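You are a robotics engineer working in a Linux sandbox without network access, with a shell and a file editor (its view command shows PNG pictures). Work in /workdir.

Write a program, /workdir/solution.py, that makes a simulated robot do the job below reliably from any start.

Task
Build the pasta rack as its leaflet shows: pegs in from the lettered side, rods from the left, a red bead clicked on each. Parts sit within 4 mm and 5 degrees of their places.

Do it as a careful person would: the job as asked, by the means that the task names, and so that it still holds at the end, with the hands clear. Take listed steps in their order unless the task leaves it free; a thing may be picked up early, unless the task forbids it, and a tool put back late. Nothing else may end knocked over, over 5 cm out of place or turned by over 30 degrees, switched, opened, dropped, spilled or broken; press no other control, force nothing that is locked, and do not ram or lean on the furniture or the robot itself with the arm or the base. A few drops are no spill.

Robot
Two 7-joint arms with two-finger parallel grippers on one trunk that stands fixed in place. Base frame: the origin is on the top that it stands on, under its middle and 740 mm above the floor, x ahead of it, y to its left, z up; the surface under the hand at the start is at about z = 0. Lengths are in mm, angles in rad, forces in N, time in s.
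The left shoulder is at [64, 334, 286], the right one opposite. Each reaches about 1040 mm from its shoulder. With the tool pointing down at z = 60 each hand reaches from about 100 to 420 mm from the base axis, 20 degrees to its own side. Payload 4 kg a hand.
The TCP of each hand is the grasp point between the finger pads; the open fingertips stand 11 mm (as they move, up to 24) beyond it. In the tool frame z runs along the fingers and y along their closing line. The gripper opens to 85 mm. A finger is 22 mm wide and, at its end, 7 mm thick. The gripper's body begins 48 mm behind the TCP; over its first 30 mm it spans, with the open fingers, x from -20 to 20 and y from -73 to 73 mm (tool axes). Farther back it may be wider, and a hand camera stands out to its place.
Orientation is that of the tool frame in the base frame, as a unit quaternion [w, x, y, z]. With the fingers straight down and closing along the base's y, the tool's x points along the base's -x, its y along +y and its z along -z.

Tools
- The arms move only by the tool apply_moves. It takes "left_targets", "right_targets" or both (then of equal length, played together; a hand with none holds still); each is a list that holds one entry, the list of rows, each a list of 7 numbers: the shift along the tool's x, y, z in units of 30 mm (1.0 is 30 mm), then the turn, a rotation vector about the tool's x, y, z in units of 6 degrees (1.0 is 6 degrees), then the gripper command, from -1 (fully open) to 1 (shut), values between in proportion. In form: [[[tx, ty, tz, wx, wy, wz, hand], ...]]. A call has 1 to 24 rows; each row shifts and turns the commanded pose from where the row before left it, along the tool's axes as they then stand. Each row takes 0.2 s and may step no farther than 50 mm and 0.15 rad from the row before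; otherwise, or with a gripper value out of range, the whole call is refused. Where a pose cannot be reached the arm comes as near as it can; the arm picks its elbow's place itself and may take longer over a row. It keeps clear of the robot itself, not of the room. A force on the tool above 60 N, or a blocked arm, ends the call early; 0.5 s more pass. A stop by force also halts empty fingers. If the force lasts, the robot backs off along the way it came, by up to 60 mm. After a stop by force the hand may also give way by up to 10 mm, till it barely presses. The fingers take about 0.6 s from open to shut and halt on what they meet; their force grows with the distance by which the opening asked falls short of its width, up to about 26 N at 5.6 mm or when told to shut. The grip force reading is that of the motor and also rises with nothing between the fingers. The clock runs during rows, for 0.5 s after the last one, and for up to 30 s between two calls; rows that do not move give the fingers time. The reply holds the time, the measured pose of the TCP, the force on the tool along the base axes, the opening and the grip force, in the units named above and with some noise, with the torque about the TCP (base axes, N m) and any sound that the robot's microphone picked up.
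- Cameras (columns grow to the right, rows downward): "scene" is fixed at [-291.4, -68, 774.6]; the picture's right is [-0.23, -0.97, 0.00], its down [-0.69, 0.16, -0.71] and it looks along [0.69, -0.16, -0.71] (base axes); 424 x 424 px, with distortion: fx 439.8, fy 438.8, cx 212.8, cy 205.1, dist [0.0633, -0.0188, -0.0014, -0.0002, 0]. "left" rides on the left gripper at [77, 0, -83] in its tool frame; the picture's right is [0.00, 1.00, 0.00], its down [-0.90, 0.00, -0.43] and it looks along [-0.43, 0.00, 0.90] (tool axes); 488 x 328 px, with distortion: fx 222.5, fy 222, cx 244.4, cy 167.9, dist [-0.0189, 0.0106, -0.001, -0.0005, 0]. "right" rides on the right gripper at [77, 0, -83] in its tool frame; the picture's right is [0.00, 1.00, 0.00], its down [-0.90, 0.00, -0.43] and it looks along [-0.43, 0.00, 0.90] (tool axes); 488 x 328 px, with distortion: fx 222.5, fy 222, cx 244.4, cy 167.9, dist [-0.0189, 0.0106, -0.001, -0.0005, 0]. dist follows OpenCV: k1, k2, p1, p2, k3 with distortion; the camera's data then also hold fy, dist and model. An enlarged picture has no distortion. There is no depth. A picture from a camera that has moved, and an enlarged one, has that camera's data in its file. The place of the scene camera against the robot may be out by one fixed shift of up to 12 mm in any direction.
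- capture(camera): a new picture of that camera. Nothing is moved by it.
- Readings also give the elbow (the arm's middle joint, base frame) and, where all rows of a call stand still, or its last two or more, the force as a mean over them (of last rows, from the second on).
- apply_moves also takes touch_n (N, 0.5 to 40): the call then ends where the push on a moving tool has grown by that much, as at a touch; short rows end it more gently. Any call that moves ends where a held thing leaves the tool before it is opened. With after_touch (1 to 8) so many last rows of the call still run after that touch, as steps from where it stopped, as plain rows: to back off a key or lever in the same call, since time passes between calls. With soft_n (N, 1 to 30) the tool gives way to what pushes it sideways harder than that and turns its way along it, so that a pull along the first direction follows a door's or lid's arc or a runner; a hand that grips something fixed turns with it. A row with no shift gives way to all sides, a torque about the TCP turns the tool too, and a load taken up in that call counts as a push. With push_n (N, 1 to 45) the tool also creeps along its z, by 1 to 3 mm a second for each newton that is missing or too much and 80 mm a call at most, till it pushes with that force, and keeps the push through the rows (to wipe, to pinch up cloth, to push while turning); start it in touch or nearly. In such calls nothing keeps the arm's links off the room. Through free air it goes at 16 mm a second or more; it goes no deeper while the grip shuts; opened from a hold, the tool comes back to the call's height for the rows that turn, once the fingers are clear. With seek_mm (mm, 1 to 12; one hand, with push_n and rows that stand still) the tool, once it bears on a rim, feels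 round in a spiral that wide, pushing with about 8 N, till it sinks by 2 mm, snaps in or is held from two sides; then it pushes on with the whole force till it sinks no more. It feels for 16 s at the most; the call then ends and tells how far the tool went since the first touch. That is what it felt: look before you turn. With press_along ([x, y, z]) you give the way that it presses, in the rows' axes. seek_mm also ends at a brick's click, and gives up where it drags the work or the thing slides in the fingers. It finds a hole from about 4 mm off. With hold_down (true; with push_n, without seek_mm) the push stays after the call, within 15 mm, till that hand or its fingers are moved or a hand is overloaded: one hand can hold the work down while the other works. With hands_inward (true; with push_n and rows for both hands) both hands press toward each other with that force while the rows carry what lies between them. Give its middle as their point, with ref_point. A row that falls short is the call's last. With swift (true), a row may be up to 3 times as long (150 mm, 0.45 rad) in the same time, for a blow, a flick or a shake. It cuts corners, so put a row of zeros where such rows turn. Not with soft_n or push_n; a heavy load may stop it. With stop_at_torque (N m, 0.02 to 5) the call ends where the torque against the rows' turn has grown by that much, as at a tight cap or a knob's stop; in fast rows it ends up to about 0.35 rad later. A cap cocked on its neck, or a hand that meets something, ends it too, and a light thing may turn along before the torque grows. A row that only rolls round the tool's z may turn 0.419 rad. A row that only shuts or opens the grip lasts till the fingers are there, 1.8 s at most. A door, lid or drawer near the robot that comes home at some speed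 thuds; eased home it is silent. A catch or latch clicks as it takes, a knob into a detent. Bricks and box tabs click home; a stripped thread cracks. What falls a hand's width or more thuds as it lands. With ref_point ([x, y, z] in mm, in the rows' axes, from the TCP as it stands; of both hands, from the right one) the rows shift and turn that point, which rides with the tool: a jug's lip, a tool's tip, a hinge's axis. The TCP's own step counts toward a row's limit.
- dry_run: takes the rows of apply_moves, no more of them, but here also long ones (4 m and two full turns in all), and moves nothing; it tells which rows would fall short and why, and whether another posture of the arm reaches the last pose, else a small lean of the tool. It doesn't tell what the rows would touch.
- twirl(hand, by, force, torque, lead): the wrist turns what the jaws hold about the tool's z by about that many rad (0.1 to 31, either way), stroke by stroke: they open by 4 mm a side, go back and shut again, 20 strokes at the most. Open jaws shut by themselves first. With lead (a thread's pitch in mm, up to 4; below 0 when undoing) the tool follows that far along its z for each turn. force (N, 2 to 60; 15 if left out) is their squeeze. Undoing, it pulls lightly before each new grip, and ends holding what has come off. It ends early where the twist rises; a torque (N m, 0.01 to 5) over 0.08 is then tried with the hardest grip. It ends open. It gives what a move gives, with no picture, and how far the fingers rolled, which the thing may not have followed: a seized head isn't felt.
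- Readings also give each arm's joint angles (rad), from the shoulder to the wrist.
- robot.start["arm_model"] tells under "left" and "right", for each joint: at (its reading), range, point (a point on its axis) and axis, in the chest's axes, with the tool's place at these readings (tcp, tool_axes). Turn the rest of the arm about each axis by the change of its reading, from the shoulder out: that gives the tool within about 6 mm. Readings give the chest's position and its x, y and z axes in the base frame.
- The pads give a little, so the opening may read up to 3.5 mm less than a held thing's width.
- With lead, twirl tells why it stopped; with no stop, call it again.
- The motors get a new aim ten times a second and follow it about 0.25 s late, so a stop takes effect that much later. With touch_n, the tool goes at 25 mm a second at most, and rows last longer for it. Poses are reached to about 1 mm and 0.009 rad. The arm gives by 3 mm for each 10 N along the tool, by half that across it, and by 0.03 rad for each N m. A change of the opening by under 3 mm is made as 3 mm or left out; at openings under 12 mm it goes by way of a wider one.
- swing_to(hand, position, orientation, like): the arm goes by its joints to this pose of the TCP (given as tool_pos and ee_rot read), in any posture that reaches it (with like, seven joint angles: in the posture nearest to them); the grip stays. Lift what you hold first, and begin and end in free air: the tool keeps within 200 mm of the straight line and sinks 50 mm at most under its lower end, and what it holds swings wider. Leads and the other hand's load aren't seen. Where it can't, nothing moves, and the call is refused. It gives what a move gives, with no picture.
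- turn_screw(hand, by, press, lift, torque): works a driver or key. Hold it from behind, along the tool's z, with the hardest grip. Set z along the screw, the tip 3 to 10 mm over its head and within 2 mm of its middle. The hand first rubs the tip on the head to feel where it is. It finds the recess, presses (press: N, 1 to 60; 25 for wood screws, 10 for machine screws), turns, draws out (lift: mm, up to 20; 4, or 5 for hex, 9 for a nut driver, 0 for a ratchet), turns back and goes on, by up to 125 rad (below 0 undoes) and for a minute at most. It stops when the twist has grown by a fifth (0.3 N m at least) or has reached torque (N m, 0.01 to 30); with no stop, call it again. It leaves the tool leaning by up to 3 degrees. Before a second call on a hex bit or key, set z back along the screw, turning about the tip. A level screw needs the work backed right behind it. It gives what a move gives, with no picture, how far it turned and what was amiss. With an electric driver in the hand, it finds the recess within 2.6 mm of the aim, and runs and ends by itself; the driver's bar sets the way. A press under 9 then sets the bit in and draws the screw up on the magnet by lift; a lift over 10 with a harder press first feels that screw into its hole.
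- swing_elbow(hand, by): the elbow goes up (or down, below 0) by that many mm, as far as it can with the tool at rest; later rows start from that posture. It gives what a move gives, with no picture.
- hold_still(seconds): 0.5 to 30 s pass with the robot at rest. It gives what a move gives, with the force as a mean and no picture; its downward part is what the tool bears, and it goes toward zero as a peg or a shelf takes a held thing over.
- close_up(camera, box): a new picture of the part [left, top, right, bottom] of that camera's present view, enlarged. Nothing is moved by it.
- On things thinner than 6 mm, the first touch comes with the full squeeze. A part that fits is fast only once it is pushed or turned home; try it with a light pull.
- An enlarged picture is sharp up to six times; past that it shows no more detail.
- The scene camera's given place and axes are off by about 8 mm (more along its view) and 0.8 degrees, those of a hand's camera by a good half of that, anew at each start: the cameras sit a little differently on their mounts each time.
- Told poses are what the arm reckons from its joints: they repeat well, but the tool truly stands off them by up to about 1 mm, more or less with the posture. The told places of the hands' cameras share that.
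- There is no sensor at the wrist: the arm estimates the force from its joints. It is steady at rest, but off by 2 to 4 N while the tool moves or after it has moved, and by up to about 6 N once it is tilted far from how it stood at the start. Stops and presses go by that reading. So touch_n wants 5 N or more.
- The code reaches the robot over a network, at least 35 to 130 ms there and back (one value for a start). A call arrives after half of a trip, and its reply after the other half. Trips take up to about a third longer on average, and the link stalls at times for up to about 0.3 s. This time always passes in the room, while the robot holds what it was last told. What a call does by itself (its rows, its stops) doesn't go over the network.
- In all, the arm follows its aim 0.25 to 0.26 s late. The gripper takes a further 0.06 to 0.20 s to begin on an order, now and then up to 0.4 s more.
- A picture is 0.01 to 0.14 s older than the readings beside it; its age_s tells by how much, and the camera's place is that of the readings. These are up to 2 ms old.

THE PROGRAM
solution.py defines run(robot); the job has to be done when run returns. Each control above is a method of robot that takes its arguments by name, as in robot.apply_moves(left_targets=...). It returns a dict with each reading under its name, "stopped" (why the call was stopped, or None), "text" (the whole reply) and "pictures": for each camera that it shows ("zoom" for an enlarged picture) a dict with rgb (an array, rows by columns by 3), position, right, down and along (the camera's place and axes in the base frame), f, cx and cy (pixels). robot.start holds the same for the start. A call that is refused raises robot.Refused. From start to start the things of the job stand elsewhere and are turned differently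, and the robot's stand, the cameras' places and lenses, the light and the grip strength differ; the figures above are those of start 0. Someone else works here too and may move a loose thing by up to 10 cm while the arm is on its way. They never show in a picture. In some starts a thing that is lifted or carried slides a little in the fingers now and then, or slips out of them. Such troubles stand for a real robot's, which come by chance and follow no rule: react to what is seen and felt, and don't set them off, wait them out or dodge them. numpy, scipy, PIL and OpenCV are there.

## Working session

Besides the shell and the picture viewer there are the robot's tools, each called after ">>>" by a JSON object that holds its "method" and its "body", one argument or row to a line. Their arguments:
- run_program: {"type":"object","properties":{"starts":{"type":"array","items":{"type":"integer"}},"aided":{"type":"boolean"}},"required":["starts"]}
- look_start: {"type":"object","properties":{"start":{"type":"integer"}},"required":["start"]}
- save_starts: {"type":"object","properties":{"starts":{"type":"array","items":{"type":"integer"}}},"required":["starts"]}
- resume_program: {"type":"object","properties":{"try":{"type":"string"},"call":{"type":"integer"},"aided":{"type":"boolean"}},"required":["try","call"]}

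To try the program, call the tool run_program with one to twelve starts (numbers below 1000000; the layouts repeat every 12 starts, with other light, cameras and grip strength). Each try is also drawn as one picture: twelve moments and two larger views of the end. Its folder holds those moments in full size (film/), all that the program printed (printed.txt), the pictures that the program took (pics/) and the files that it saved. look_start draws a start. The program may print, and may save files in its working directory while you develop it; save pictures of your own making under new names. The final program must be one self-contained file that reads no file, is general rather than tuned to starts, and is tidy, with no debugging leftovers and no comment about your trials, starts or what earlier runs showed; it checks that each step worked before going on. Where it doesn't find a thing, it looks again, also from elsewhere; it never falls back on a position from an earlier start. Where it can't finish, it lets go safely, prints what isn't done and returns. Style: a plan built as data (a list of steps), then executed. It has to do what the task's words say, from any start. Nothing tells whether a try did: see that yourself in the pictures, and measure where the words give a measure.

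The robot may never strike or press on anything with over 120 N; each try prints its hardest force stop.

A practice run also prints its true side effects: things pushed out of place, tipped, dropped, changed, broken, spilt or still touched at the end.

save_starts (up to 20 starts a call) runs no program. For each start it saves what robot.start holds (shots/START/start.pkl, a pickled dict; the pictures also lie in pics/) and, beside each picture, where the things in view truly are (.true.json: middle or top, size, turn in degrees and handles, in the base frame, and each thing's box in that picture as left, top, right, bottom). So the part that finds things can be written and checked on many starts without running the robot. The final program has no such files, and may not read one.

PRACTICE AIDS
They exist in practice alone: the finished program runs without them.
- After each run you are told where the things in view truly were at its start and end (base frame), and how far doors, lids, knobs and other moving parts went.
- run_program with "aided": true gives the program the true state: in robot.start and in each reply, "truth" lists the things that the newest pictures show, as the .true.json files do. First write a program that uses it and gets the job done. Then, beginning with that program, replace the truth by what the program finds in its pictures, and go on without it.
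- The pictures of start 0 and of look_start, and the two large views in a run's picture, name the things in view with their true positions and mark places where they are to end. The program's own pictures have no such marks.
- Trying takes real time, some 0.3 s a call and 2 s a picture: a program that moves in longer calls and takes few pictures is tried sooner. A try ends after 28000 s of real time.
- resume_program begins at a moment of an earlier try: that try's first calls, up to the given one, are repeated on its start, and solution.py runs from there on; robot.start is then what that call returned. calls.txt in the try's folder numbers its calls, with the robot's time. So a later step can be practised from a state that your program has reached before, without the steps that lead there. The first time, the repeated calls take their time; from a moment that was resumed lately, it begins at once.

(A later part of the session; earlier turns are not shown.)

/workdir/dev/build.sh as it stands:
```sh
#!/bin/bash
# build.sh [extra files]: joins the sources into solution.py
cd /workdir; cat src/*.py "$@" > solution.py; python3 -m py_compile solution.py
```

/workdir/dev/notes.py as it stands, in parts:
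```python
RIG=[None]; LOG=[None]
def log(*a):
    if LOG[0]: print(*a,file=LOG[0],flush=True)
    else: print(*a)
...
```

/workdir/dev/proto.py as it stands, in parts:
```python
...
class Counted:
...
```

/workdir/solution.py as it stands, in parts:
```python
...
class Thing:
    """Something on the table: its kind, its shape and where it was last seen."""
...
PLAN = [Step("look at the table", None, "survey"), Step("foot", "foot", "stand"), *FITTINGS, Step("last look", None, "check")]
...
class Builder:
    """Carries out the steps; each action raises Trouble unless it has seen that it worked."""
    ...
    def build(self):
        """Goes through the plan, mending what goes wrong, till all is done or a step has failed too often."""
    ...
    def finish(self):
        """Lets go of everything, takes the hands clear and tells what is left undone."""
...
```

```bash
cd /workdir && cat src/j_fit.py src/k_build.py
```

```text
# ------------------------------------------------------------------ fitting the parts

NUDGES = ((0, 0), (0, 0), (1.5, 0), (-1.5, 0), (0, 1.5), (0, -1.5))
FOOT_STAYS = (2, 2, 0, 0, 0, 1)
POST_SWAYS = (0.5, 0.5, 0.5, 0.8, 0.8, 1)
BAR_SWAYS = (3, 3, 0.8, 0.7, 0.7, 1.2)
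SEATED = {"post": (0.5, 0.5, 1.5, 0.8, 0.8, 1), "peg": (0.8, 0.8, 2, 1, 1, 0), "bar": BAR_SWAYS,
          "rod": (1, 1, 3, 0.6, 1.2, 0), "bead": (1, 1, 2, 1, 1, 0)}
ROD_SAG = 1.8
ROD_STRAYS = (3, 3, 3, 0.5, 1.2, 0.5)


class Fitter:
    """Brings a held part into its seat on the rack."""

    def __init__(self, worker):
        self.worker, self.rig, self.planner = worker, worker.rig, worker.planner
        self.rack = {}
        self.seats = {step.name: step.seat for step in FITTINGS}

    def seat(self, step):
        """Where a part belongs, going by where its mates were last seen."""
        mates = [self.rack[name].T for name in step.mates]
        nominal = self.rack["foot"].T @ step.seat
        if step.kind == "bar":
            return mates[0] @ shift(z=POST_LENGTH - BAR_SINK)
        if step.kind in ("rod", "bead"):
            left, right = (self.hole(step, side + " cross bar")[:3, 3] for side in HANDS)
            hole, x = (left, -SOCKET_X) if step.kind == "rod" else (right, SOCKET_X)
            return facing(hole, right - left, nominal[:3, 0]) @ shift(z=step.seat[0, 3] - x + BAR_SIDE)
        return nominal

    def goal(self, step, hand, short=0.0):
        """The tool's pose that holds the part so far short of its seat."""
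        return self.seat(step) @ pose(-step.way * short) @ inv(self.rig.load[hand][1])

    def short(self, step, hand):
        """How far the held part is from its seat, along its way in."""
        return -(inv(self.seat(step)) @ self.rig.sighted(hand) @ self.rig.load[hand][1])[:3, 3] @ step.way

    def approach(self, step, hand, grasp):
        rig = self.rig
        grasp = grasp._replace(G=inv(rig.load[hand][1]))
        way = self.planner.fit_way(step, hand, grasp, self.seat(step), rig.things, list(self.rack.values()), rig.fixed(hand))
        if not way:
            raise Trouble("no way to the seat of the %s" % step.name)
        rig.travel(way)
        return way

    def eye_socket(self, step, hand):
        """Holds the part before its socket and measures both."""
        rig, foot = self.rig, self.rack["foot"]
        rig.slide(hand, self.goal(step, hand, step.depth + STANDOFF[step.kind]), step=10)
        view = rig.look(hand, carry(foot.T, [(step.seat[0, 3] + x, y, z) for x in (-30, 30) for y in (-50, 35) for z in (18, 80)]))
        if not self.worker.measure(view, foot, FOOT_STAYS):
            raise Trouble("the foot is not where it was")
        self.worker.measure_held(hand, view)

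    def eye_post(self, step, hand):
        """Holds the bar beside the top of its post and measures both."""
        rig, post = self.rig, self.rack[step.mates[0]]
        top = post.T @ shift(z=POST_LENGTH)
        marks = carry(top, [(x, y, z) for x in (-12, 12) for y in (-18, 18) for z in (0, -30)])
        above = self.goal(step, hand, step.depth + 15)
        beside = [moved(above, top[:3, :2] @ (x * np.sign(step.seat[0, 3]), y)) for x in (48, 62) for y in range(-90, 91, 15)]
        rig.slide(hand, max(beside, key=lambda T: rig.would_see(hand, carry(inv(T), marks), rig.opening(hand), rig.load[hand]).sum()
                            - apart(T, above)[0] / 200), step=15)
        view = rig.look(hand, marks, 20)
        if not self.worker.measure(view, post, POST_SWAYS, self.rack["foot"].T @ self.seats[step.mates[0]]):
            raise Trouble("the %s is not where it was" % step.mates[0])
        self.worker.measure_held(hand)
        rig.slide(hand, self.goal(step, hand, step.depth + 12), step=12)

    def before(self, step, hand, short, nudge=(0, 0)):
        """Brings the part's leading end exactly into line, so far short of its seat."""
        rig = self.rig
        lead = carry(rig.load[hand][1], {"peg": PEG_SHANK, "rod": ROD_SHAFT}.get(step.kind, 0) * Z)
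        return rig.settle(hand, moved(self.goal(step, hand, short), self.seat(step)[:3, :2] @ nudge), lead)

    def sink(self, step, hand, trail):
        """Lowers a post or bar gently into its seat, and starts afresh where it meets the rim."""
        rig, eye = self.rig, self.eye_socket if step.kind == "post" else self.eye_post
        for nudge in NUDGES:
            eye(step, hand)
            way = self.seat(step)[:3, :3] @ step.way
            start = self.before(step, hand, step.depth + 3, nudge)
            for touch in (9, 14):
                rig.slide(hand, moved(start, way * (step.depth + 7)), step=3, touch_n=touch)
                short = self.short(step, hand)
                note("sink %.1f" % short, rig, hand)
                if short < 2:
                    return
                if short > step.depth - 4:
                    break
            rig.slide(hand, moved(start, -way * 9), step=6)
        raise Trouble("the %s does not go in" % step.name)

    def track(self, hand):
        foot = self.rack["foot"]
        return self.see_foot(self.rig.look(hand, carry(foot.T, corners(foot.shape)), 40))

    def see_foot(self, view):
        """Measures the foot in a view; what stands on it is taken to have moved with it."""
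        foot = self.rack["foot"]
        was = foot.T
        seen = self.worker.measure(view, foot, FOOT_STAYS)
        for name, part in self.rack.items():
            followed = foot.T @ inv(was) @ part.T
            strays = [np.linalg.norm(T[:3, 3] - (foot.T @ self.seats.get(name, pose()))[:3, 3]) for T in (followed, part.T)]
            part.T = followed if part is not foot and strays[0] < strays[1] + 1 else part.T
        return seen

    def hole(self, step, name):
        return self.rack[name].T @ shift(-BAR_SIDE, step.seat[1, 3], BAR_HOLE_Z)

    def eye_bar(self, hand, name, more=np.zeros((0, 3))):
        """Measures a cross bar in a picture that also shows some more points."""
        bar = self.rack[name]
        view = self.rig.look(hand, np.vstack([carry(bar.T, corners(bar.shape)), more]), 25)
        if not self.worker.measure(view, bar, BAR_SWAYS, self.rack["foot"].T @ self.seats[name], BAR_HOLE_Z * Z):
            raise Trouble("the %s is not where it was" % name)
        return view

    def mouth(self, step):
        """How far a peg or rod is from its seat when its tip reaches the hole."""
        if step.kind == "peg":
            return step.depth
        return ROD_SHAFT - (inv(self.seat(step)) @ self.hole(step, step.mates[0]))[2, 3]

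    def eye_hole(self, step, hand):
        """Measures what the held peg or rod is to go into."""
        if step.kind == "rod":
            return self.eye_bar(hand, step.mates[0], carry(self.seat(step), [(0, 0, ROD_SHAFT - self.mouth(step) - 50)]))
        if not self.track(hand):
            raise Trouble("the foot is not where it was")

    def eye_rod(self, step, hand, own, avoid):
        """Measures the held rod against its bar, in the hand's own view and from aside with the other hand's camera."""
        rig, helper, name = self.rig, other(hand), step.mates[0]
        bar, hole, (rod, H) = self.rack[name], self.hole(step, name), rig.load[hand]
        rod.T = rig.sighted(hand) @ H
        marks = np.vstack([carry(rod.T, [(0, 0, ROD_SHAFT), (0, 0, ROD_SHAFT - 35)]), carry(bar.T, [(0, y, BAR_HEIGHT) for y in (-105, 105)])])

        def dislike(axes, along):
            x, y, z = (along @ hole[:3, :3]).T
            return 3 * abs(abs(y) - 0.75) + abs(x) + 100 * ((x < -0.55) | (abs(y) < 0.45))

        if not rig.watch(helper, marks, (240, 300), slopes=(30, 40, 55), avoid=avoid, dislike=dislike):
            return
        aside = rig.look(helper, np.vstack([carry(bar.T, corners(bar.shape)), marks]), 25)
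        aside.slack = Loose(pose(), (3, 3, 3, 0.3, 0.3, 0.3))
        sight = Sight(aside, bar.shape, lambda: aside.of(bar.T), self.worker.screens(aside, bar))
        matched, tool = fit([sight], [aside.slack]), rig.sighted(hand)
        note("aside", "bar", sight, aside.slack, matched)

        def sights(loose):
            return [Sight(view, rod.shape, lambda view=view: view.of(tool @ loose.T), self.worker.screens(view, rod)) for view in (own, aside)]

        held, result = best_fit(sights, [(0.02 * abs(pitch), Loose(H, ROD_STRAYS, self.worker.pinch[hand], (0, 0, 0, 0, pitch, 0)))
                                         for pitch in (0, -1.5, 1.5, -3, 3)], 0.8)
        note("own", "rod", sights(held)[0], held, result); note("aside", "rod", sights(held)[1], held, result)
        note("tip shift", carry(inv(hole) @ tool @ held.T, ROD_SHAFT * Z) - carry(inv(hole) @ tool @ H, ROD_SHAFT * Z))
        if matched.good and result.good:
            rig.load[hand], self.worker.grasped[hand] = (rod, held.T), held.T

    def advance(self, step, hand, start):
        """Pushes a peg or rod in from 3 mm before its hole, and tells whether it went in or pushed the rack along."""
        way, stride, inside = self.seat(step)[:3, 2], 15, -3
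        for _ in range(7):
            start = moved(start, stride * way)
            self.rig.slide(hand, start, step=4, touch_n=10)
            note("pushed", self.rig, hand)
            self.eye_hole(step, hand)
            short = self.short(step, hand)
            note("inside", np.array([inside + stride, self.mouth(step) - short, short]))
            if self.mouth(step) - short < inside + stride - 6.5:
                return False
            if short < 1.5 or stride < 8:
                return short < 4
            stride, inside = min(short, 42), self.mouth(step) - short
        return False

    def thread(self, step, hand, trail):
        """Feeds a peg or rod into its hole. The rack is too light for the arm to feel a miss, so the camera watches."""
        rig = self.rig
        for attempt, nudge in enumerate(NUDGES):
            if step.action == "thread" or attempt:
                self.track(hand)
            rig.slide(hand, rig.trimmed(hand, self.goal(step, hand, self.mouth(step) + STANDOFF[step.kind])), step=6, touch_n=10)
            view = self.eye_hole(step, hand)
            as_taken = self.worker.measure_held(hand, view)
            if step.kind == "rod" and (attempt == 1 or not as_taken):
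                self.eye_rod(step, hand, view, rig.body(hand, trail[::2]))
            start = self.before(step, hand, self.mouth(step) + 3, nudge)
            if self.advance(step, hand, start):
                return
            rig.slide(hand, moved(start, -9 * self.seat(step)[:3, 2]), step=4)
            self.eye_hole(step, hand)
        raise Trouble("%s does not go into the %s" % (step.name, step.mates[0]))

    def hang(self, step):
        """Reckons with a half threaded rod's hanging askew in the left bar, and gives the pose of the hole's middle."""
        rod, middle = self.rack[step.name], self.seat(step._replace(seat=self.seats[step.name])) @ shift(z=BAR_SIDE)
        rod.T = middle @ turn(Y, ROD_SAG) @ shift(z=(inv(middle) @ rod.T)[2, 3])
        return middle

    def regrip(self, step):
        """Grips a half threaded rod beyond the left bar."""
        rig, rod = self.rig, self.rack[step.name]
        middle = self.hang(step)
        found = self.planner.feeding(rod, self.seat(step), rig.things)
        if not found:
            raise Trouble("no way to feed %s home" % step.name)
        way, grasp = found
        hand = way.hand
        rig.grip(hand, grasp.width + GAPE)
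        rig.travel(way)
        rig.call("hold_still", seconds=0.5)
        view = rig.look(hand, carry(rod.T, [(0, 0, ROD_SHAFT + 10), (0, 0, ROD_SHAFT - 100)]), 25)
        if not self.worker.measure(view, rod, (0, 1, 2, 1, 0, 0), rod.T, carry(inv(rod.T), middle[:3, 3])):
            raise Trouble("%s is not where it was" % step.name)
        at = rig.trimmed(hand, rod.T @ grasp.G)
        rig.slide(hand, moved(at, 25 * Z), step=15)
        if rig.slide(hand, at, step=5, touch_n=10):
            rig.slide(hand, moved(at, 55 * Z))
            raise Trouble("the fingers met something on their way to %s" % step.name)
        self.worker.close(hand, rod, grasp)
        return way, grasp

    def back(self, step, helper, avoid):
        """Sets the helper's shut fingertips against the rod's head, far enough to take up the left post's play."""
        rig, rod, feed = self.rig, self.rack[step.mates[0]], step._replace(kind="rod", seat=self.seats[step.mates[0]])
        way = self.planner.pressing(helper, rod.T @ shift(z=-ROD_HEAD), rig.things, avoid)
        if not way:
            raise Trouble("no way to hold %s against its bead" % step.mates[0])
        G = inv(rod.T) @ way.poses[1]
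        rig.grip(helper, 0)
        rig.travel(way)
        rig.call("hold_still", seconds=0.5)
        self.eye_bar(helper, "left cross bar")
        rod.T = self.seat(feed)
        rod.T = rod.T @ shift(z=max((inv(rod.T) @ self.rack["foot"].T @ feed.seat)[2, 3] + 3, 0.5))
        rig.slide(helper, rig.trimmed(helper, rod.T @ shift(z=-15) @ G), step=10)
        rig.slide(helper, rig.trimmed(helper, rod.T @ G), step=3, touch_n=8)
        note("backed", rig, helper)
        self.eye_bar(helper, "left cross bar")

    def press(self, step, hand):
        """Presses a bead that sits on its rod's tip till it snaps, while the other hand holds its ground; tells whether it did."""
        rig, helper, along = self.rig, other(hand), self.seat(step)[:3, 2]
        ground = rig.tool(helper)[:3, 3]
        for _ in range(14):
            if "snap" in rig.heard or rig.force(hand) @ along > 45 or self.short(step, hand) < -9:
                break
            yielded = np.clip((ground - rig.tool(helper)[:3, 3]) @ along, -1.2, 1.2)
            rig.play({h: rig.rows(h, [moved(rig.aim[h], along * (sign * 1.5 + yielded))], 5, 2) for h, sign in ((hand, -1), (helper, 1))})
            note("press %.1f" % self.short(step, hand), rig, hand); note("   other", rig, helper)
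        snapped = "snap" in rig.heard
        rig.play({h: rig.rows(h, [moved(rig.aim[h], along * (along @ (rig.tool(h) - rig.aim[h])[:3, 3]))], 5, 3) for h in HANDS})
        note("eased %.1f" % self.short(step, hand), rig, hand)
        return snapped

    def click(self, step, hand, trail):
        """Sets a bead on its rod's tip and presses it home against the other hand's fingertips."""
        rig, helper, rod = self.rig, other(hand), self.rack[step.mates[0]]
        self.track(hand)
        self.back(step, helper, rig.body(hand, trail[::2]))
        try:
            for nudge in NUDGES:
                rig.slide(hand, self.goal(step, hand, step.depth + STANDOFF["bead"]), step=10)
                self.worker.measure_held(hand, self.eye_bar(hand, "right cross bar"))
                clear = carry(inv(self.seat(step)) @ rod.T, ROD_SHAFT * Z)[2] + 5
                start, rig.heard = self.before(step, hand, clear, nudge), ""
                rig.slide(hand, moved(start, (2 - clear) * self.seat(step)[:3, 2]), step=2, touch_n=6)
                note("set %.1f of %.1f" % (self.short(step, hand), clear - 5), rig, hand)
                if self.short(step, hand) < clear - 11.5 and self.press(step, hand):
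                    return
            raise Trouble("%s does not click home" % step.name)
        finally:
            rig.slide(helper, moved(rig.aim[helper], -35 * rod.T[:3, 2]), step=12)

    def see_part(self, step, view):
        """Measures a fitted part in a view, and tells whether it shows in its seat."""
        part, seat, pivot = self.rack[step.name], self.seat(step), np.zeros(3)
        if step.kind == "bar":
            seat, pivot = self.rack["foot"].T @ step.seat, BAR_HOLE_Z * Z
        if step.kind == "rod" and step.action == "thread":
            pivot = (inv(seat) @ self.hang(step))[:3, 3]
        seen = self.worker.measure(view, part, SEATED[step.kind], seat, pivot)
        note("seated " + step.name, (seen, untwist(inv(self.seat(step)) @ part.T), untwist(inv(self.rack["foot"].T @ step.seat) @ part.T)))
        return seen

    def back_out(self, step, hand):
        """Draws a held part clear of its seat, if it is in it."""
        rig = self.rig
        seat, short = self.seat(step), self.short(step, hand)
        inside = (self.mouth(step) if step.kind == "rod" else step.depth) + 25 - short
        if inside > 0 and np.linalg.norm(carry(inv(seat) @ rig.sighted(hand) @ rig.load[hand][1], np.zeros(3))[:2]) < 15:
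            rig.slide(hand, moved(rig.aim[hand], -inside * seat[:3, :3] @ step.way), step=4, touch_n=15)


# ------------------------------------------------------------------ carrying out the plan

ATTEMPTS = 6


class Builder:
    """Carries out the steps; each action raises Trouble unless it has seen that it worked."""

    def __init__(self, robot):
        self.rig = Rig(robot)
        self.surveyor, self.worker = Surveyor(self.rig), Worker(self.rig)
        self.fitter, self.planner = Fitter(self.worker), self.worker.planner
        self.rack, self.done, self.place = self.fitter.rack, [], None

    def loose(self, *kinds):
        return [thing for thing in self.rig.things if thing.kind in kinds and thing not in self.rack.values()]

    def to_do(self):
        return [step for step in PLAN if not any(step is past for past in self.done)]

    def keep_clear(self):
        return [] if self.place is None else [site(self.place, 60)]

    # the actions

    def survey(self, step):
        self.surveyor.survey()

    def stand(self, step):
        """Clears a place at which the arms can do all steps, and stands the foot there."""
        if not self.loose("foot") or any(self.surveyor.missing(kinds) for kinds in STOCK):
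            raise Trouble("not all parts are to be found")
        foot = self.loose("foot")[0]
        rehearsal = Rehearsal(self.planner, foot)
        if self.place is None:
            self.place = rehearsal.best_place()
        if self.place is None:
            raise Trouble("there is no place at which the rack can be built")
        for part, detour in itertools.islice(iter(lambda: rehearsal.clearing(self.place), None), 15):
            self.worker.move(part, detour)
        far, angle = apart(foot.T, self.place)
        if far > 10 or angle > 2:
            ways = rehearsal.ways_to_move(self.place, self.planner.picks(foot, self.rig.things, 12))
            if not ways or len(rehearsal.uncovered(self.place)) < len(rehearsal.parts):
                self.place = None
                raise Trouble("the foot can't be brought to its place")
            self.worker.move(foot, (*min(ways, key=lambda way: way[0])[1:], self.place))
            self.surveyor.calibrate(foot, [])
        self.rack["foot"] = foot

    def fetch(self, step):
        """Takes a part so that it can go straight to its seat; where none lies handy, first shifts one, or its neighbour."""
        rig, planner, target, rack = self.rig, self.planner, self.fitter.seat(step), list(self.rack.values())
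        for _ in range(4):
            parts = self.loose(step.kind)
            if not parts:
                raise Trouble("no %s is to be found" % step.kind)
            found = [(*way, part) for part in parts for way in [planner.direct(step, target, part, rig.things, rack)] if way]
            if found:
                _, pick, T, grasp, part = min(found, key=lambda entry: entry[0])
                note("fetch " + step.name, (pick.hand, grasp.tilt, grasp.G[:3, 3].round(), part.middle.round()))
                self.worker.take(part, pick, T, grasp)
                return pick.hand, grasp
            neighbours = sorted(self.loose(*STANDOFF), key=lambda t: -overlap(t, parts[0]) + 30 * rig.random.random())[:4]
            detours = itertools.chain(((part, planner.staging(step, target, part, rig.things, rack, self.keep_clear())) for part in parts),
                                      ((part, planner.detour(part, self.keep_clear())) for part in neighbours[1:] + neighbours[:1]))
            part, detour = next((entry for entry in detours if entry[1]), (None, None))
            if not detour:
                break
            self.worker.move(part, detour)
        raise Trouble("no %s can be brought to its seat" % step.kind)

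    def fit_part(self, step, insert):
        """Brings a part before its seat, has it inserted, lets go of it and looks whether it stays."""
        rig = self.rig
        if step.action == "feed":
            way, grasp = self.fitter.regrip(step)
        else:
            hand, grasp = self.fetch(step)
            way = self.fitter.approach(step, hand, grasp)
        rig.busy = {way.hand}
        insert(step, way.hand, way.trail)
        rig.busy, self.rack[step.name], self.worker.in_hand = set(), rig.load[way.hand][0], None
        self.done.append(step)
        if step.kind == "rod":
            self.worker.release(way.hand, grasp.width + GAPE, 55 * Z)
        else:
            self.worker.release(way.hand, grasp.width + GAPE / 2, -45 * rig.aim[way.hand][:3, 2])
        self.inspect([step])

    def sink(self, step):
        self.fit_part(step, self.fitter.sink)

    def thread(self, step):
        self.fit_part(step, self.fitter.thread)

    feed = thread

    def click(self, step):
        self.fit_part(step, self.fitter.click)

    def inspect(self, steps):
        """Looks whether the parts of these steps are in their seats; one that isn't counts as lost, and its steps as not done."""
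        for step in steps:
            if not any(self.fitter.see_part(step, view) for view in self.surveyor.views_of(self.rack[step.name])):
                self.worker.in_hand = self.rack.pop(step.name)
                self.done = [past for past in self.done if past.name != step.name]
                raise Trouble("%s is not in its seat" % step.name)

    def check(self, step=None):
        """Looks the whole rack over, as far as it is built."""
        if not any(self.fitter.see_foot(view) for view in self.surveyor.views_of(self.rack["foot"])):
            raise Trouble("the foot is not where it was")
        self.inspect({past.name: past for past in self.done if past.seat is not None}.values())

    # mending

    def unload(self, hand, step):
        """Frees a hand of its load: a half threaded rod stays in its bar, anything else goes back on the table."""
        rig, (part, H) = self.rig, self.rig.load[hand]
        part.T = rig.sighted(hand) @ H
        if rig.opening(hand) < 3:
            rig.load[hand] = None
        elif part in self.rack.values():
            self.worker.release(hand, rig.opening(hand) + GAPE, 55 * Z)
        else:
            if step.seat is not None and part.kind == step.kind:
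                self.fitter.back_out(step, hand)
            detour = self.planner.detour(part, [] if part.kind == "foot" else self.keep_clear(), picks=[self.worker.taken[hand]])
            if not detour:
                raise Trouble("there is no place for the %s" % part.kind)
            self.worker.put(hand, detour[3], detour[2])

    def let_go(self, step):
        rig = self.rig
        rig.busy = set()
        for hand in HANDS:
            if rig.load[hand]:
                self.unload(hand, step)
            elif 3 < rig.opening(hand) < 70 and rig.asked[hand] == 0:
                rig.grip(hand, rig.opening(hand) + GAPE)
            self.worker.withdraw(hand)

    def recover(self, step):
        """After a trouble: frees the hands, and finds out anew where the parts are."""
        self.let_go(step)
        if self.done:
            lost, self.worker.in_hand = self.worker.in_hand, None
            if lost in self.rig.things:
                self.rig.things.remove(lost)
            if lost or any(self.surveyor.missing(kinds) for kinds in STOCK):
                self.surveyor.recount(lost.middle if lost else 340 * X, self.loose("foot", *STANDOFF))
        if "foot" in self.rack:
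            self.check()

    def build(self):
        """Goes through the plan, mending what goes wrong, till all is done or a step has failed too often."""
        failures, shaken = Counter(), False
        while self.to_do() and max(failures.values(), default=0) < ATTEMPTS:
            step = self.to_do()[0]
            try:
                if shaken:
                    self.recover(last)
                shaken, last = False, step
                step = self.to_do()[0]
                note("STEP %s %s" % (step.name, step.action), self.rig.reading["clock"])
                getattr(self, step.action)(step)
                if step.seat is None:
                    self.done.append(step)
            except Trouble as trouble:
                print("%s: %s" % (step.name, trouble)); note("TROUBLE", str(trouble))
                failures[step.name] += 1
                shaken = True

    def finish(self):
        """Lets go of everything, takes the hands clear and tells what is left undone."""
        left = self.to_do()
        try:
            self.let_go(left[0] if left else PLAN[-1])
            for hand in HANDS if self.done else ():
                self.rig.park(hand)
        except Trouble as trouble:
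            print("clearing the hands: %s" % trouble)
        print("Not done: " + ", ".join(dict.fromkeys(step.name for step in left)) if left else "The rack is built.")


def run(robot):
    builder = Builder(robot)
    builder.build()
    builder.finish()
```

```bash
cd /workdir && cat > dev/y2.py <<'EOF'


RESUME=None
def checkpoint(b):
    rig=b.rig; th=rig.things
    st=dict(things=[(t.kind,t.T) for t in th],rack={n:th.index(t) for n,t in b.rack.items() if t in th},done=[[i for i,s in enumerate(PLAN) if s is p][0] for p in b.done],
        place=b.place,walls=rig.walls,edges=rig.edges,mounts={h:(m.d,m.doubt) for h,m in rig.mounts.items()},aim=rig.aim,bias=rig.bias,asked=rig.asked,
        reading={k:v for k,v in rig.reading.items() if k!='pictures'},n=rig.robot.n,random=rig.random)
    if not os.path.exists('ck'): os.mkdir('ck')
    pickle.dump(st,open('ck/%04d.pkl'%rig.robot.n,'wb'))
def restore(robot,d,n):
    st=pickle.load(open('%s/ck/%04d.pkl'%(d,n),'rb')); robot.start=pickle.load(open(d+'/start.pkl','rb')); robot.n=st['n']
    b=Builder(robot); rig=b.rig
    rig.things=[Thing(k,T) for k,T in st['things']]; b.rack.update({n:rig.things[i] for n,i in st['rack'].items()}); b.done=[PLAN[i] for i in st['done']]
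    b.place=st['place']
    for k in 'walls edges aim bias asked reading random'.split(): setattr(rig,k,st[k])
    for h,(m,doubt) in st['mounts'].items(): rig.mounts[h].d[:]=m; rig.mounts[h].doubt[:]=doubt
    return b
import os,traceback
_note=note
def note(tag,*a):
    if tag.startswith('STEP') and BUILDER[0]:
        checkpoint(BUILDER[0]); log('======== cpu %.0f'%time.process_time())
    _note(tag,*a)
BUILDER=[None]
def run(robot):
    robot=Counted(robot); LOG[0]=open('log.txt','w')
    b=restore(robot,*RESUME) if RESUME else Builder(robot)
    pickle.dump(robot.start,open('start.pkl','wb'))
    RIG[0]=b.rig; BUILDER[0]=b
    try:
        b.build(); b.finish()
    except Exception:
        log(traceback.format_exc()); print(traceback.format_exc()[-900:])
    print('t=%.0f calls %d cpu %.0f'%(b.rig.reading['clock'],robot.n,time.process_time()))
EOF
cat > dev/b.sh <<'EOF'
#!/bin/bash
# b.sh [run-folder call]: the development build, resumed from a checkpoint if one is given
cd /workdir; dev/build.sh dev/proto.py dev/notes.py dev/y2.py
if [ -n "$1" ]; then echo "RESUME=('/workdir/runs/$1',$2)" >> solution.py; fi
EOF
chmod +x dev/b.sh; dev/b.sh; python3 -m pyflakes solution.py 2>/dev/null | head -20; cat /tmp/o1 /tmp/o2 | tail -40; ls runs | tail -15; cat /tmp/site2.py
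```

```text
11 [300. 213. -29.] -> (array([330., 210., -80.]), []) 127s
1 [321. 211.   2.] -> (array([360., 120., -80.]), ['bar', 'bar']) 95s
2 [176.  63. 102.] -> (array([390.,  30., -90.]), []) 92s
4 [282. 182.  16.] -> (array([360., 180., -70.]), []) 92s
5 [285. 451.   3.] -> (array([360., 330., -80.]), ['bar', 'bead']) 110s
7 [259. 318. -92.] -> (array([330., 300., -90.]), []) 100s
8 [244. 257. -95.] -> (array([270., 270., -90.]), []) 92s
9 [265. 174.  14.] -> (array([330., 180., -80.]), ['bead']) 95s
10 [283.  58. -94.] -> (array([283.,  58., -94.]), []) 92s
032_start11
032_start3
032_start5
033_start0
033_start5
034_start1
034_start10
034_start11
034_start2
034_start3
034_start4
034_start6
034_start7
034_start8
034_start9
exec(open('/workdir/dev/lib.py').read())
for s in sys.argv[1:]:
    d=glob.glob('runs/03[34]_start'+s)[0]; rig,views=load_world(d); P=Planner(rig); t0=time.time(); LOG[0]=open('/tmp/site_%s.log'%s,'w')
    foot=[t for t in rig.things if t.kind=='foot'][0]; R=Rehearsal(P,foot); T=R.best_place()
    print(s,untwist(foot.T)[[0,1,5]].round(),'->',T is not None and (untwist(T)[[0,1,5]].round(),[p.kind for p in R.covered(T)]),'%.0fs'%(time.time()-t0),flush=True)
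```

>>> {"method": "run_program", "body": {
  "starts": [10,7,3]
}}

```text
start 10: the program ran to its end; ended at 578 s after 304 calls; force stops 0; side effects: none; picture: runs/035_start10/film.png
truly, at the start (base frame, mm): rack foot middle [283.0, 58.0, 27.0], turned -94.0 degrees; rack post middle [521.0, -237.0, 9.0], turned 92.0 degrees; cross bar middle [393.0, -183.0, 22.0], turned 2.0 degrees; locking peg middle [249.0, -380.0, 8.0], turned -95.0 degrees; rack post middle [460.0, -289.0, 9.0], turned 92.0 degrees; cross bar middle [334.0, -255.0, 22.0], turned -6.0 degrees; locking peg middle [324.0, -465.0, 8.0], turned -72.0 degrees; drying rod middle [257.0, 393.0, 19.0], turned 0.0 degrees; drying rod middle [303.0, 392.0, 19.0], turned 0.0 degrees; drying rod middle [349.0, 392.0, 19.0], turned 0.0 degrees; drying rod middle [395.0, 392.0, 19.0], turned 0.0 degrees; drying rod middle [441.0, 392.0, 19.0], turned 0.0 degrees; end bead middle [257.0, -128.0, 11.0], turned -57.0 degrees; end bead middle [88.0, -181.0, 11.0], turned -26.0 degrees; end bead middle [146.0, -208.0, 11.0], turned -114.0 degrees; end bead middle [142.0, -350.0, 11.0], turned -123.0 degrees
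truly, at the end (base frame, mm): rack foot middle [283.0, 58.0, 27.0], turned -94.0 degrees; rack post middle [276.0, -57.0, 135.0], turned -94.0 degrees; cross bar middle [393.0, -183.0, 22.0], turned 2.0 degrees; locking peg middle [511.0, -452.0, 8.0], turned -152.0 degrees; rack post middle [291.0, 173.0, 135.0], turned 86.0 degrees; cross bar middle [334.0, -255.0, 22.0], turned -6.0 degrees; locking peg middle [324.0, -465.0, 8.0], turned -72.0 degrees; drying rod middle [257.0, 393.0, 19.0], turned 0.0 degrees; drying rod middle [303.0, 392.0, 19.0], turned 0.0 degrees; drying rod middle [349.0, 392.0, 19.0], turned 0.0 degrees; drying rod middle [395.0, 392.0, 19.0], turned 0.0 degrees; drying rod middle [441.0, 392.0, 19.0], turned 0.0 degrees; end bead middle [257.0, -128.0, 11.0], turned -57.0 degrees; end bead middle [88.0, -181.0, 11.0], turned -26.0 degrees; end bead middle [146.0, -208.0, 11.0], turned -114.0 degrees; end bead middle [142.0, -350.0, 11.0], turned -123.0 degrees
left peg: the foot is not where it was
left peg: no place to rest the left arm
left peg: no place to rest the left arm
left peg: no place to rest the left arm
left peg: no place to rest the left arm
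left peg: no place to rest the left arm
Not done: left peg, right peg, left cross bar, right cross bar, rod 1, rod 2, rod 3, rod 4, rod 5, bead 1, bead 2, bead 3, bead 4, bead 5, last look
t=578 calls 304 cpu 198

start 7: the program ran to its end; ended at 1715 s after 1051 calls; force stops 0; side effects: none; picture: runs/035_start7/film.png
truly, at the start (base frame, mm): rack foot middle [258.0, 317.0, 27.0], turned -92.0 degrees; rack post middle [555.0, 18.0, 9.0], turned 79.0 degrees; cross bar middle [251.0, 22.0, 22.0], turned 3.0 degrees; locking peg middle [257.0, -132.0, 8.0], turned -110.0 degrees; rack post middle [359.0, -11.0, 9.0], turned 103.0 degrees; cross bar middle [223.0, -289.0, 22.0], turned 60.0 degrees; locking peg middle [190.0, -196.0, 8.0], turned -92.0 degrees; drying rod middle [172.0, 680.0, 19.0], turned -1.0 degrees; drying rod middle [217.0, 679.0, 19.0], turned -1.0 degrees; drying rod middle [263.0, 678.0, 19.0], turned -1.0 degrees; drying rod middle [309.0, 677.0, 19.0], turned -1.0 degrees; drying rod middle [355.0, 676.0, 19.0], turned -1.0 degrees; end bead middle [51.0, 85.0, 11.0], turned -31.0 degrees; end bead middle [146.0, 48.0, 11.0], turned -134.0 degrees; rod rest middle [264.0, 680.0, 10.0], turned -91.0 degrees; leaflet middle [516.0, 365.0, 133.0], turned -91.0 degrees
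truly, at the end (base frame, mm): rack foot middle [330.0, 298.0, 27.0], turned -90.0 degrees; rack post middle [331.0, 412.0, 135.0], turned 90.0 degrees; cross bar middle [331.0, 411.0, 254.0], turned -91.0 degrees; locking peg middle [317.0, 182.0, 39.0], turned 89.0 degrees; rack post middle [329.0, 183.0, 135.0], turned 90.0 degrees; cross bar middle [330.0, 183.0, 254.0], turned 89.0 degrees; locking peg middle [318.0, 412.0, 39.0], turned -96.0 degrees; drying rod middle [287.0, 299.0, 262.0], turned 0.0 degrees; drying rod middle [330.0, 299.0, 262.0], turned 0.0 degrees; drying rod middle [418.0, 298.0, 262.0], turned 0.0 degrees; drying rod middle [374.0, 298.0, 262.0], turned 0.0 degrees; drying rod middle [243.0, 300.0, 262.0], turned 0.0 degrees; end bead middle [242.0, 157.0, 262.0], turned 0.0 degrees; end bead middle [286.0, 157.0, 262.0], turned 0.0 degrees; end bead middle [329.0, 156.0, 262.0], turned -1.0 degrees; end bead middle [417.0, 155.0, 262.0], turned 0.0 degrees
left peg: the peg can't be made out in the fingers
left peg: the peg has not stayed where it was put
left peg: no place to rest the right arm
left peg: no place to rest the right arm
left peg: no place to rest the right arm
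bead 2: no bead can be brought to its seat
bead 4: no bead can be brought to its seat
The rack is built.
t=1715 calls 1051 cpu 319

start 3: the program ran to its end; ended at 522 s after 265 calls; force stops 0; side effects: none; picture: runs/035_start3/film.png
truly, at the start (base frame, mm): rack foot middle [286.0, 207.0, 27.0], turned 19.0 degrees; rack post middle [543.0, -147.0, 9.0], turned 108.0 degrees; cross bar middle [385.0, -182.0, 22.0], turned 4.0 degrees; locking peg middle [308.0, -264.0, 8.0], turned -77.0 degrees; rack post middle [450.0, -240.0, 9.0], turned 88.0 degrees; cross bar middle [323.0, -126.0, 22.0], turned 0.0 degrees; locking peg middle [270.0, -336.0, 8.0], turned -123.0 degrees; drying rod middle [229.0, 479.0, 19.0], turned 2.0 degrees; drying rod middle [275.0, 481.0, 19.0], turned 2.0 degrees; drying rod middle [321.0, 483.0, 19.0], turned 2.0 degrees; drying rod middle [367.0, 485.0, 19.0], turned 2.0 degrees; drying rod middle [413.0, 487.0, 19.0], turned 2.0 degrees; end bead middle [222.0, -37.0, 11.0], turned -134.0 degrees; end bead middle [197.0, -118.0, 11.0], turned -104.0 degrees; end bead middle [276.0, -103.0, 11.0], turned -155.0 degrees; end bead middle [107.0, -162.0, 11.0], turned 143.0 degrees
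truly, at the end (base frame, mm): rack foot middle [329.0, 151.0, 27.0], turned -90.0 degrees; rack post middle [329.0, 266.0, 135.0], turned 90.0 degrees; cross bar middle [385.0, -182.0, 22.0], turned 4.0 degrees; locking peg middle [308.0, -264.0, 8.0], turned -77.0 degrees; rack post middle [329.0, 36.0, 135.0], turned 90.0 degrees; cross bar middle [323.0, -126.0, 22.0], turned 0.0 degrees; locking peg middle [270.0, -336.0, 8.0], turned -123.0 degrees; drying rod middle [229.0, 479.0, 19.0], turned 2.0 degrees; drying rod middle [275.0, 481.0, 19.0], turned 2.0 degrees; drying rod middle [321.0, 483.0, 19.0], turned 2.0 degrees; drying rod middle [367.0, 485.0, 19.0], turned 2.0 degrees; drying rod middle [413.0, 487.0, 19.0], turned 2.0 degrees; end bead middle [222.0, -37.0, 11.0], turned -134.0 degrees; end bead middle [197.0, -118.0, 11.0], turned -104.0 degrees; end bead middle [276.0, -103.0, 11.0], turned -155.0 degrees; end bead middle [107.0, -162.0, 11.0], turned 143.0 degrees
foot: a part slipped out of the fingers
left peg: no place to rest the right arm
left peg: no place to rest the right arm
left peg: no place to rest the right arm
left peg: no place to rest the right arm
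left peg: no place to rest the right arm
left peg: no place to rest the right arm
Not done: left peg, right peg, left cross bar, right cross bar, rod 1, rod 2, rod 3, rod 4, rod 5, bead 1, bead 2, bead 3, bead 4, bead 5, last look
t=522 calls 265 cpu 208
```

View /workdir/runs/035_start7/film.png

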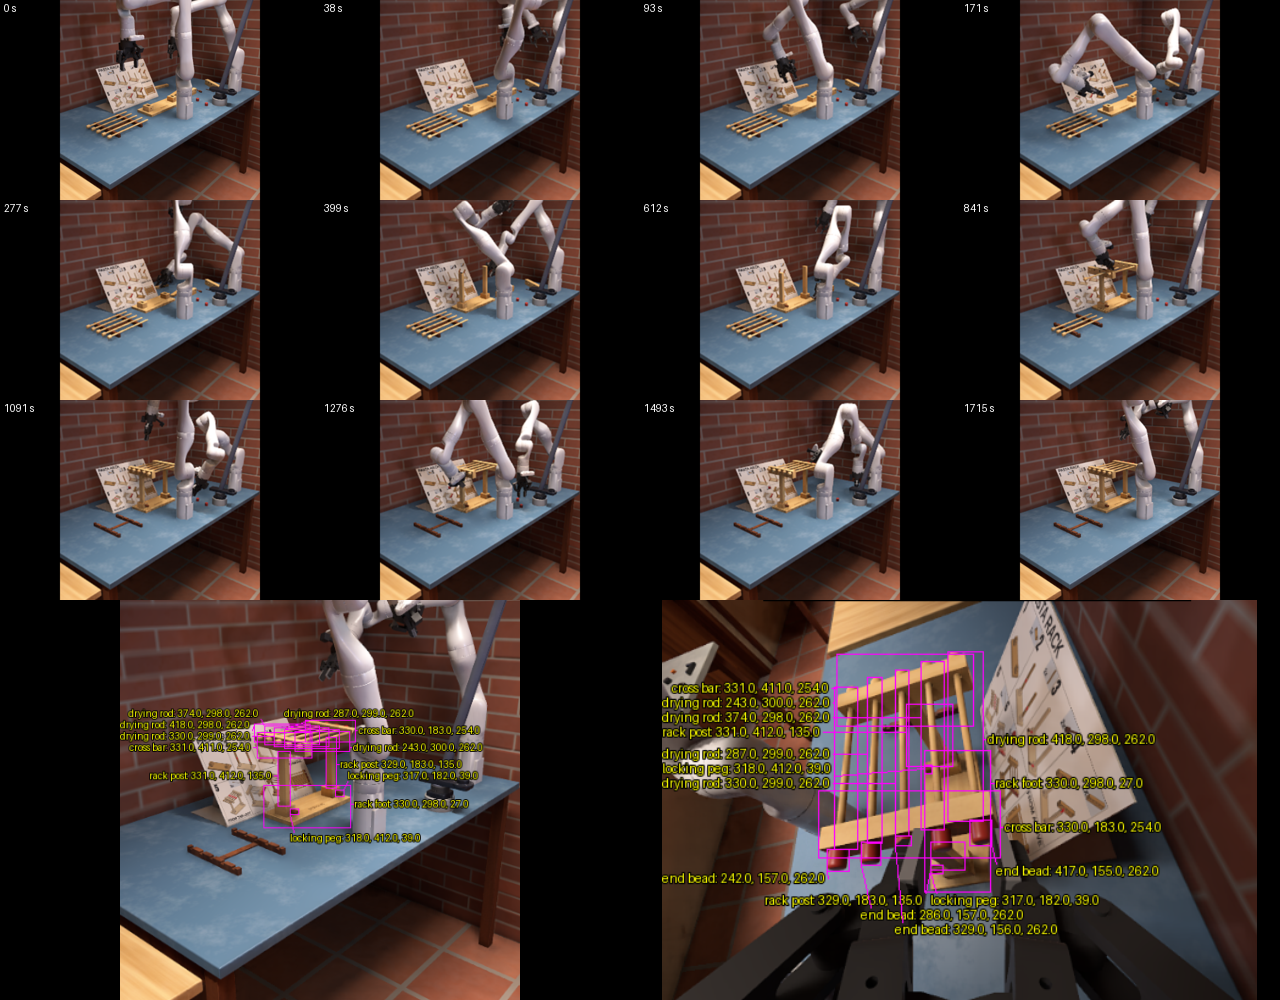

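```bash
cd /workdir; grep -v "site\|^  [+-]\|^    \|calibrated\|orient" runs/035_start10/log.txt | cut -c1-220 | head -90
```

```text
======== cpu 1
#0 STEP look at the table survey 0.0
======== cpu 85
#102 STEP foot stand 241.8
======== cpu 175
#102 STEP left post sink 241.8
#102 fetch left post ('right', 47, array([ 17.,   0., 139.]), array([ 460., -289.,    9.]))
#106 measure post sup 0.99 0.94 n 194 [ 0.04 -0.81  0.    0.    0.    0.1 ] 
#109 grip t=283.3 pos [ 460.6 -311.7   26. ] F [-0.6  1.3 -2.8] open 30.0 45.0 | None | []
#111 lifted t=285.8 pos [ 460.5 -311.7   95.9] F [ 0.6  0.9 -3.7] open 30.0 45.0 | None | []
#112 held post sup 0.91 0.54 n 157 [-0.52 -0.09  0.2  -0.29 -0.22 -0.06] 
#117 measure foot sup 1.00 1.00 n 23 [-0.48 -0.35  0.    0.    0.    0.09] 
#118 held post sup 0.93 0.62 n 280 [-4.72 -0.39  6.65 -0.11 -0.34 -0.01] WIDE
#123 sink 0.7 t=306.9 pos [288.9 155.4 166.1] F [ 0.   1.  -2.6] open 30.0 45.1 | stopped in row 14 (right hand): the force on the tool changed by as much as was asked; the commanded pose now lies on the row's line, as f
#126 measure post sup 0.92 0.44 n 162 [-0.04  0.24 -0.11  0.1  -0.14  0.1 ] 
#126 seated left post (True, array([-0.04,  0.24, -0.11,  0.1 , -0.14,  0.1 ]), array([-0.04,  0.24, -0.11,  0.1 , -0.14,  0.1 ]))
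======== cpu 179
#126 STEP right post sink 310.0
#126 fetch right post ('right', 55, array([-15.,   0., 110.]), array([ 521., -237.,    9.]))
#131 measure post sup 1.00 1.00 n 130 [-0.22  0.6   0.    0.    0.   -0.04] 
#134 grip t=324.4 pos [ 520.6 -231.3   23.2] F [-1.   0.2 -2.5] open 30.0 44.6 | None | []
#136 lifted t=326.9 pos [ 520.  -230.8   94. ] F [-0.3  1.5 -5.5] open 30.0 44.2 | None | []
#137 held post sup 1.00 1.00 n 38 [ 1.02 -0.25 -0.02  0.24  0.23 -0.17] 
#143 measure foot sup 0.95 0.92 n 162 [ 0.44  0.25  0.    0.    0.   -0.01] 
#144 held post sup 0.97 0.93 n 82 [ 1.02 -0.34 -0.25  0.21  0.24 -0.11] 
#147 sink 0.7 t=344.8 pos [276.  -43.  130.3] F [ 0.  -0.8 -0.7] open 30.0 44.8 | stopped in row 14 (right hand): the force on the tool changed by as much as was asked; the commanded pose now lies on the row's line, as f
#150 measure post sup 0.98 0.94 n 92 [ 0.03  0.02 -0.    0.23  0.27  0.  ] 
#150 seated right post (True, array([ 0.03,  0.02, -0.  ,  0.23,  0.27,  0.  ]), array([ 0.03,  0.02, -0.  ,  0.23,  0.27,  0.  ]))
======== cpu 182
#150 STEP left peg thread 347.8
#150 move ('peg', 'right', 38, array([ 250., -380.,    8.]), array([ 465., -405.,    8.]))
#156 measure peg sup 0.95 0.91 n 172 [0.66 0.38 0.   0.   0.   0.01] 
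#159 grip t=365.2 pos [ 227.7 -377.    28.7] F [ 0.4  0.9 -2.4] open 15.6 44.3 | None | []
#161 lifted t=367.9 pos [ 228.3 -377.4   98.5] F [ 2.   0.7 -2.8] open 15.6 44.6 | None | []
#162 held peg sup 0.98 0.92 n 134 [ 0.11 -0.29  0.58  0.44  0.07  0.49] 
#166 put t=377.1 pos [ 455.5 -385.    28.5] F [ 0.7  0.4 -1.8] open 15.6 44.6 | None | []
#169 measure peg sup 0.98 0.86 n 157 [ 0.85 -1.25  0.    0.    0.   -0.1 ] 
#169 fetch left peg ('right', 15, array([ 19.,   7., -19.]), array([ 466., -406.,    8.]))
#174 measure peg sup 0.97 0.95 n 154 [-1.36  0.92 -0.    0.    0.   -0.1 ] 
#177 grip t=393.9 pos [ 450.3 -373.9   28.2] F [0.2 0.3 0.6] open 15.6 44.1 | None | []
#179 lifted t=396.5 pos [ 449.8 -374.2   98.6] F [ 0.3 -0.7 -0.1] open 15.6 44.3 | None | []
#180 held peg sup 1.00 0.99 n 95 [-0.01 -0.46  0.06  0.11 -0.1   0.23] 
#185 measure foot sup 1.00 0.99 n 20 [ 0.21 -1.14  0.    0.    0.   -0.02] 
#187 measure foot sup 0.98 0.98 n 17 [3.95 0.58 0.   0.   0.   2.32] WIDE
#187 TROUBLE the foot is not where it was
#193 put t=422.7 pos [ 468.5 -371.7   30.2] F [-0.6 -0.7  0.5] open 15.6 44.5 | None | []
#196 measure peg sup 0.98 0.90 n 153 [ 2.49  1.09  0.    0.    0.   -0.03] 
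#197 measure foot sup 0.89 0.73 n 448 [-0.06  1.85  0.    0.    0.   -0.13] 
#198 measure post sup 0.97 0.91 n 156 [ 0.08  0.23 -1.37 -0.07  0.35  1.05] 
#198 seated left post (True, array([ 0.08,  0.23, -1.37, -0.07,  0.35,  1.05]), array([ 0.08,  0.23, -1.37, -0.07,  0.35,  1.05]))
#201 measure post sup 0.99 0.96 n 205 [ 0.38 -0.22 -0.12  0.01  0.15  0.26] 
#201 seated right post (True, array([ 0.38, -0.22, -0.12,  0.01,  0.15,  0.26]), array([ 0.38, -0.22, -0.12,  0.01,  0.15,  0.26]))
======== cpu 187
#201 STEP left peg thread 430.7
#201 fetch left peg ('right', 27, array([ 20.,  -0., -21.]), array([ 467., -404.,   10.]))
#205 measure peg sup 0.96 0.75 n 147 [ 0.96  0.89 -0.    0.    0.   -0.16] 
#208 grip t=441.0 pos [ 478.3 -367.7   30.1] F [ 2.1 -0.9  1.4] open 15.6 44.7 | None | []
#210 lifted t=443.7 pos [ 477.8 -368.1   99.8] F [ 0.6 -1.8 -0.4] open 15.6 44.8 | None | []
#211 held peg sup 1.00 1.00 n 80 [-2.05 -0.28  3.3   0.03 -0.24 -0.04] WIDE
#211 TROUBLE no place to rest the left arm
#214 put t=450.4 pos [ 476.2 -411.7   32.1] F [ 1.   0.2 -0.5] open 15.6 44.8 | None | []
#217 measure peg sup 0.90 0.59 n 151 [-7.87  3.87  0.    0.    0.    0.15] WIDE
#218 measure foot sup 0.89 0.73 n 446 [0.04 0.06 0.   0.   0.   0.01] 
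#219 measure post sup 0.97 0.90 n 156 [ 0.07  0.26 -1.37 -0.06  0.35  1.03] 
#219 seated left post (True, array([ 0.07,  0.26, -1.37, -0.06,  0.35,  1.03]), array([ 0.07,  0.26, -1.37, -0.06,  0.35,  1.03]))
#222 measure post sup 0.99 0.97 n 152 [ 0.81  0.05  0.34 -0.02  0.08 -0.22] 
#222 seated right post (True, array([ 0.81,  0.05,  0.34, -0.02,  0.08, -0.22]), array([ 0.81,  0.05,  0.34, -0.02,  0.08, -0.22]))
======== cpu 189
#222 STEP left peg thread 458.1
#222 fetch left peg ('right', 27, array([ 20.,  -0., -21.]), array([ 457., -446.,   10.]))
#226 measure peg sup 0.96 0.83 n 147 [ 0.01  0.45 -0.    0.    0.    0.07] 
#229 grip t=468.8 pos [ 466.6 -410.2   30. ] F [ 0.1  0.8 -0.2] open 15.6 44.4 | None | []
#231 lifted t=471.5 pos [ 466.8 -410.7   99.9] F [ 1.1 -1.4 -1.5] open 15.6 44.9 | None | []
#232 held peg sup 0.92 0.83 n 81 [-2.44 -0.01  3.38 -0.19 -0.4  -0.37] WIDE
#232 TROUBLE no place to rest the left arm
#235 put t=478.7 pos [ 476.4 -410.6   32.7] F [ 1.4 -1.2 -0.5] open 15.6 44.7 | None | []
#238 measure peg sup 0.94 0.84 n 151 [-0.95  3.88 -0.    0.    0.    0.5 ] 
#239 measure foot sup 0.90 0.73 n 446 [ 0.   -0.05  0.    0.    0.   -0.01] 
#240 measure post sup 0.97 0.90 n 156 [ 0.07  0.24 -1.34 -0.05  0.33  1.03] 
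#240 seated left post (True, array([ 0.07,  0.24, -1.34, -0.05,  0.33,  1.03]), array([ 0.07,  0.24, -1.34, -0.05,  0.33,  1.03]))
#243 measure post sup 0.98 0.96 n 152 [ 0.79  0.06  0.24 -0.02  0.05 -0.21] 
#243 seated right post (True, array([ 0.79,  0.06,  0.24, -0.02,  0.05, -0.21]), array([ 0.79,  0.06,  0.24, -0.02,  0.05, -0.21]))
======== cpu 192
#243 STEP left peg thread 486.5
#243 fetch left peg ('right', 27, array([ 20.,  -0., -21.]), array([ 464., -446.,   10.]))
#247 measure peg sup 0.96 0.82 n 147 [ 0.41  0.58  0.    0.    0.   -0.  ] 
#250 grip t=497.4 pos [ 473.4 -410.5   31. ] F [ 0.3 -1.4 -0.6] open 15.6 44.4 | None | []
#252 lifted t=499.9 pos [ 473.  -410.   100.4] F [ 1.  -0.1 -0.3] open 15.6 45.0 | None | []
#253 held peg sup 0.90 0.52 n 84 [ 0.77  0.23  0.01 -0.43  4.95 -0.7 ] WIDE
#253 TROUBLE no place to rest the left arm
```

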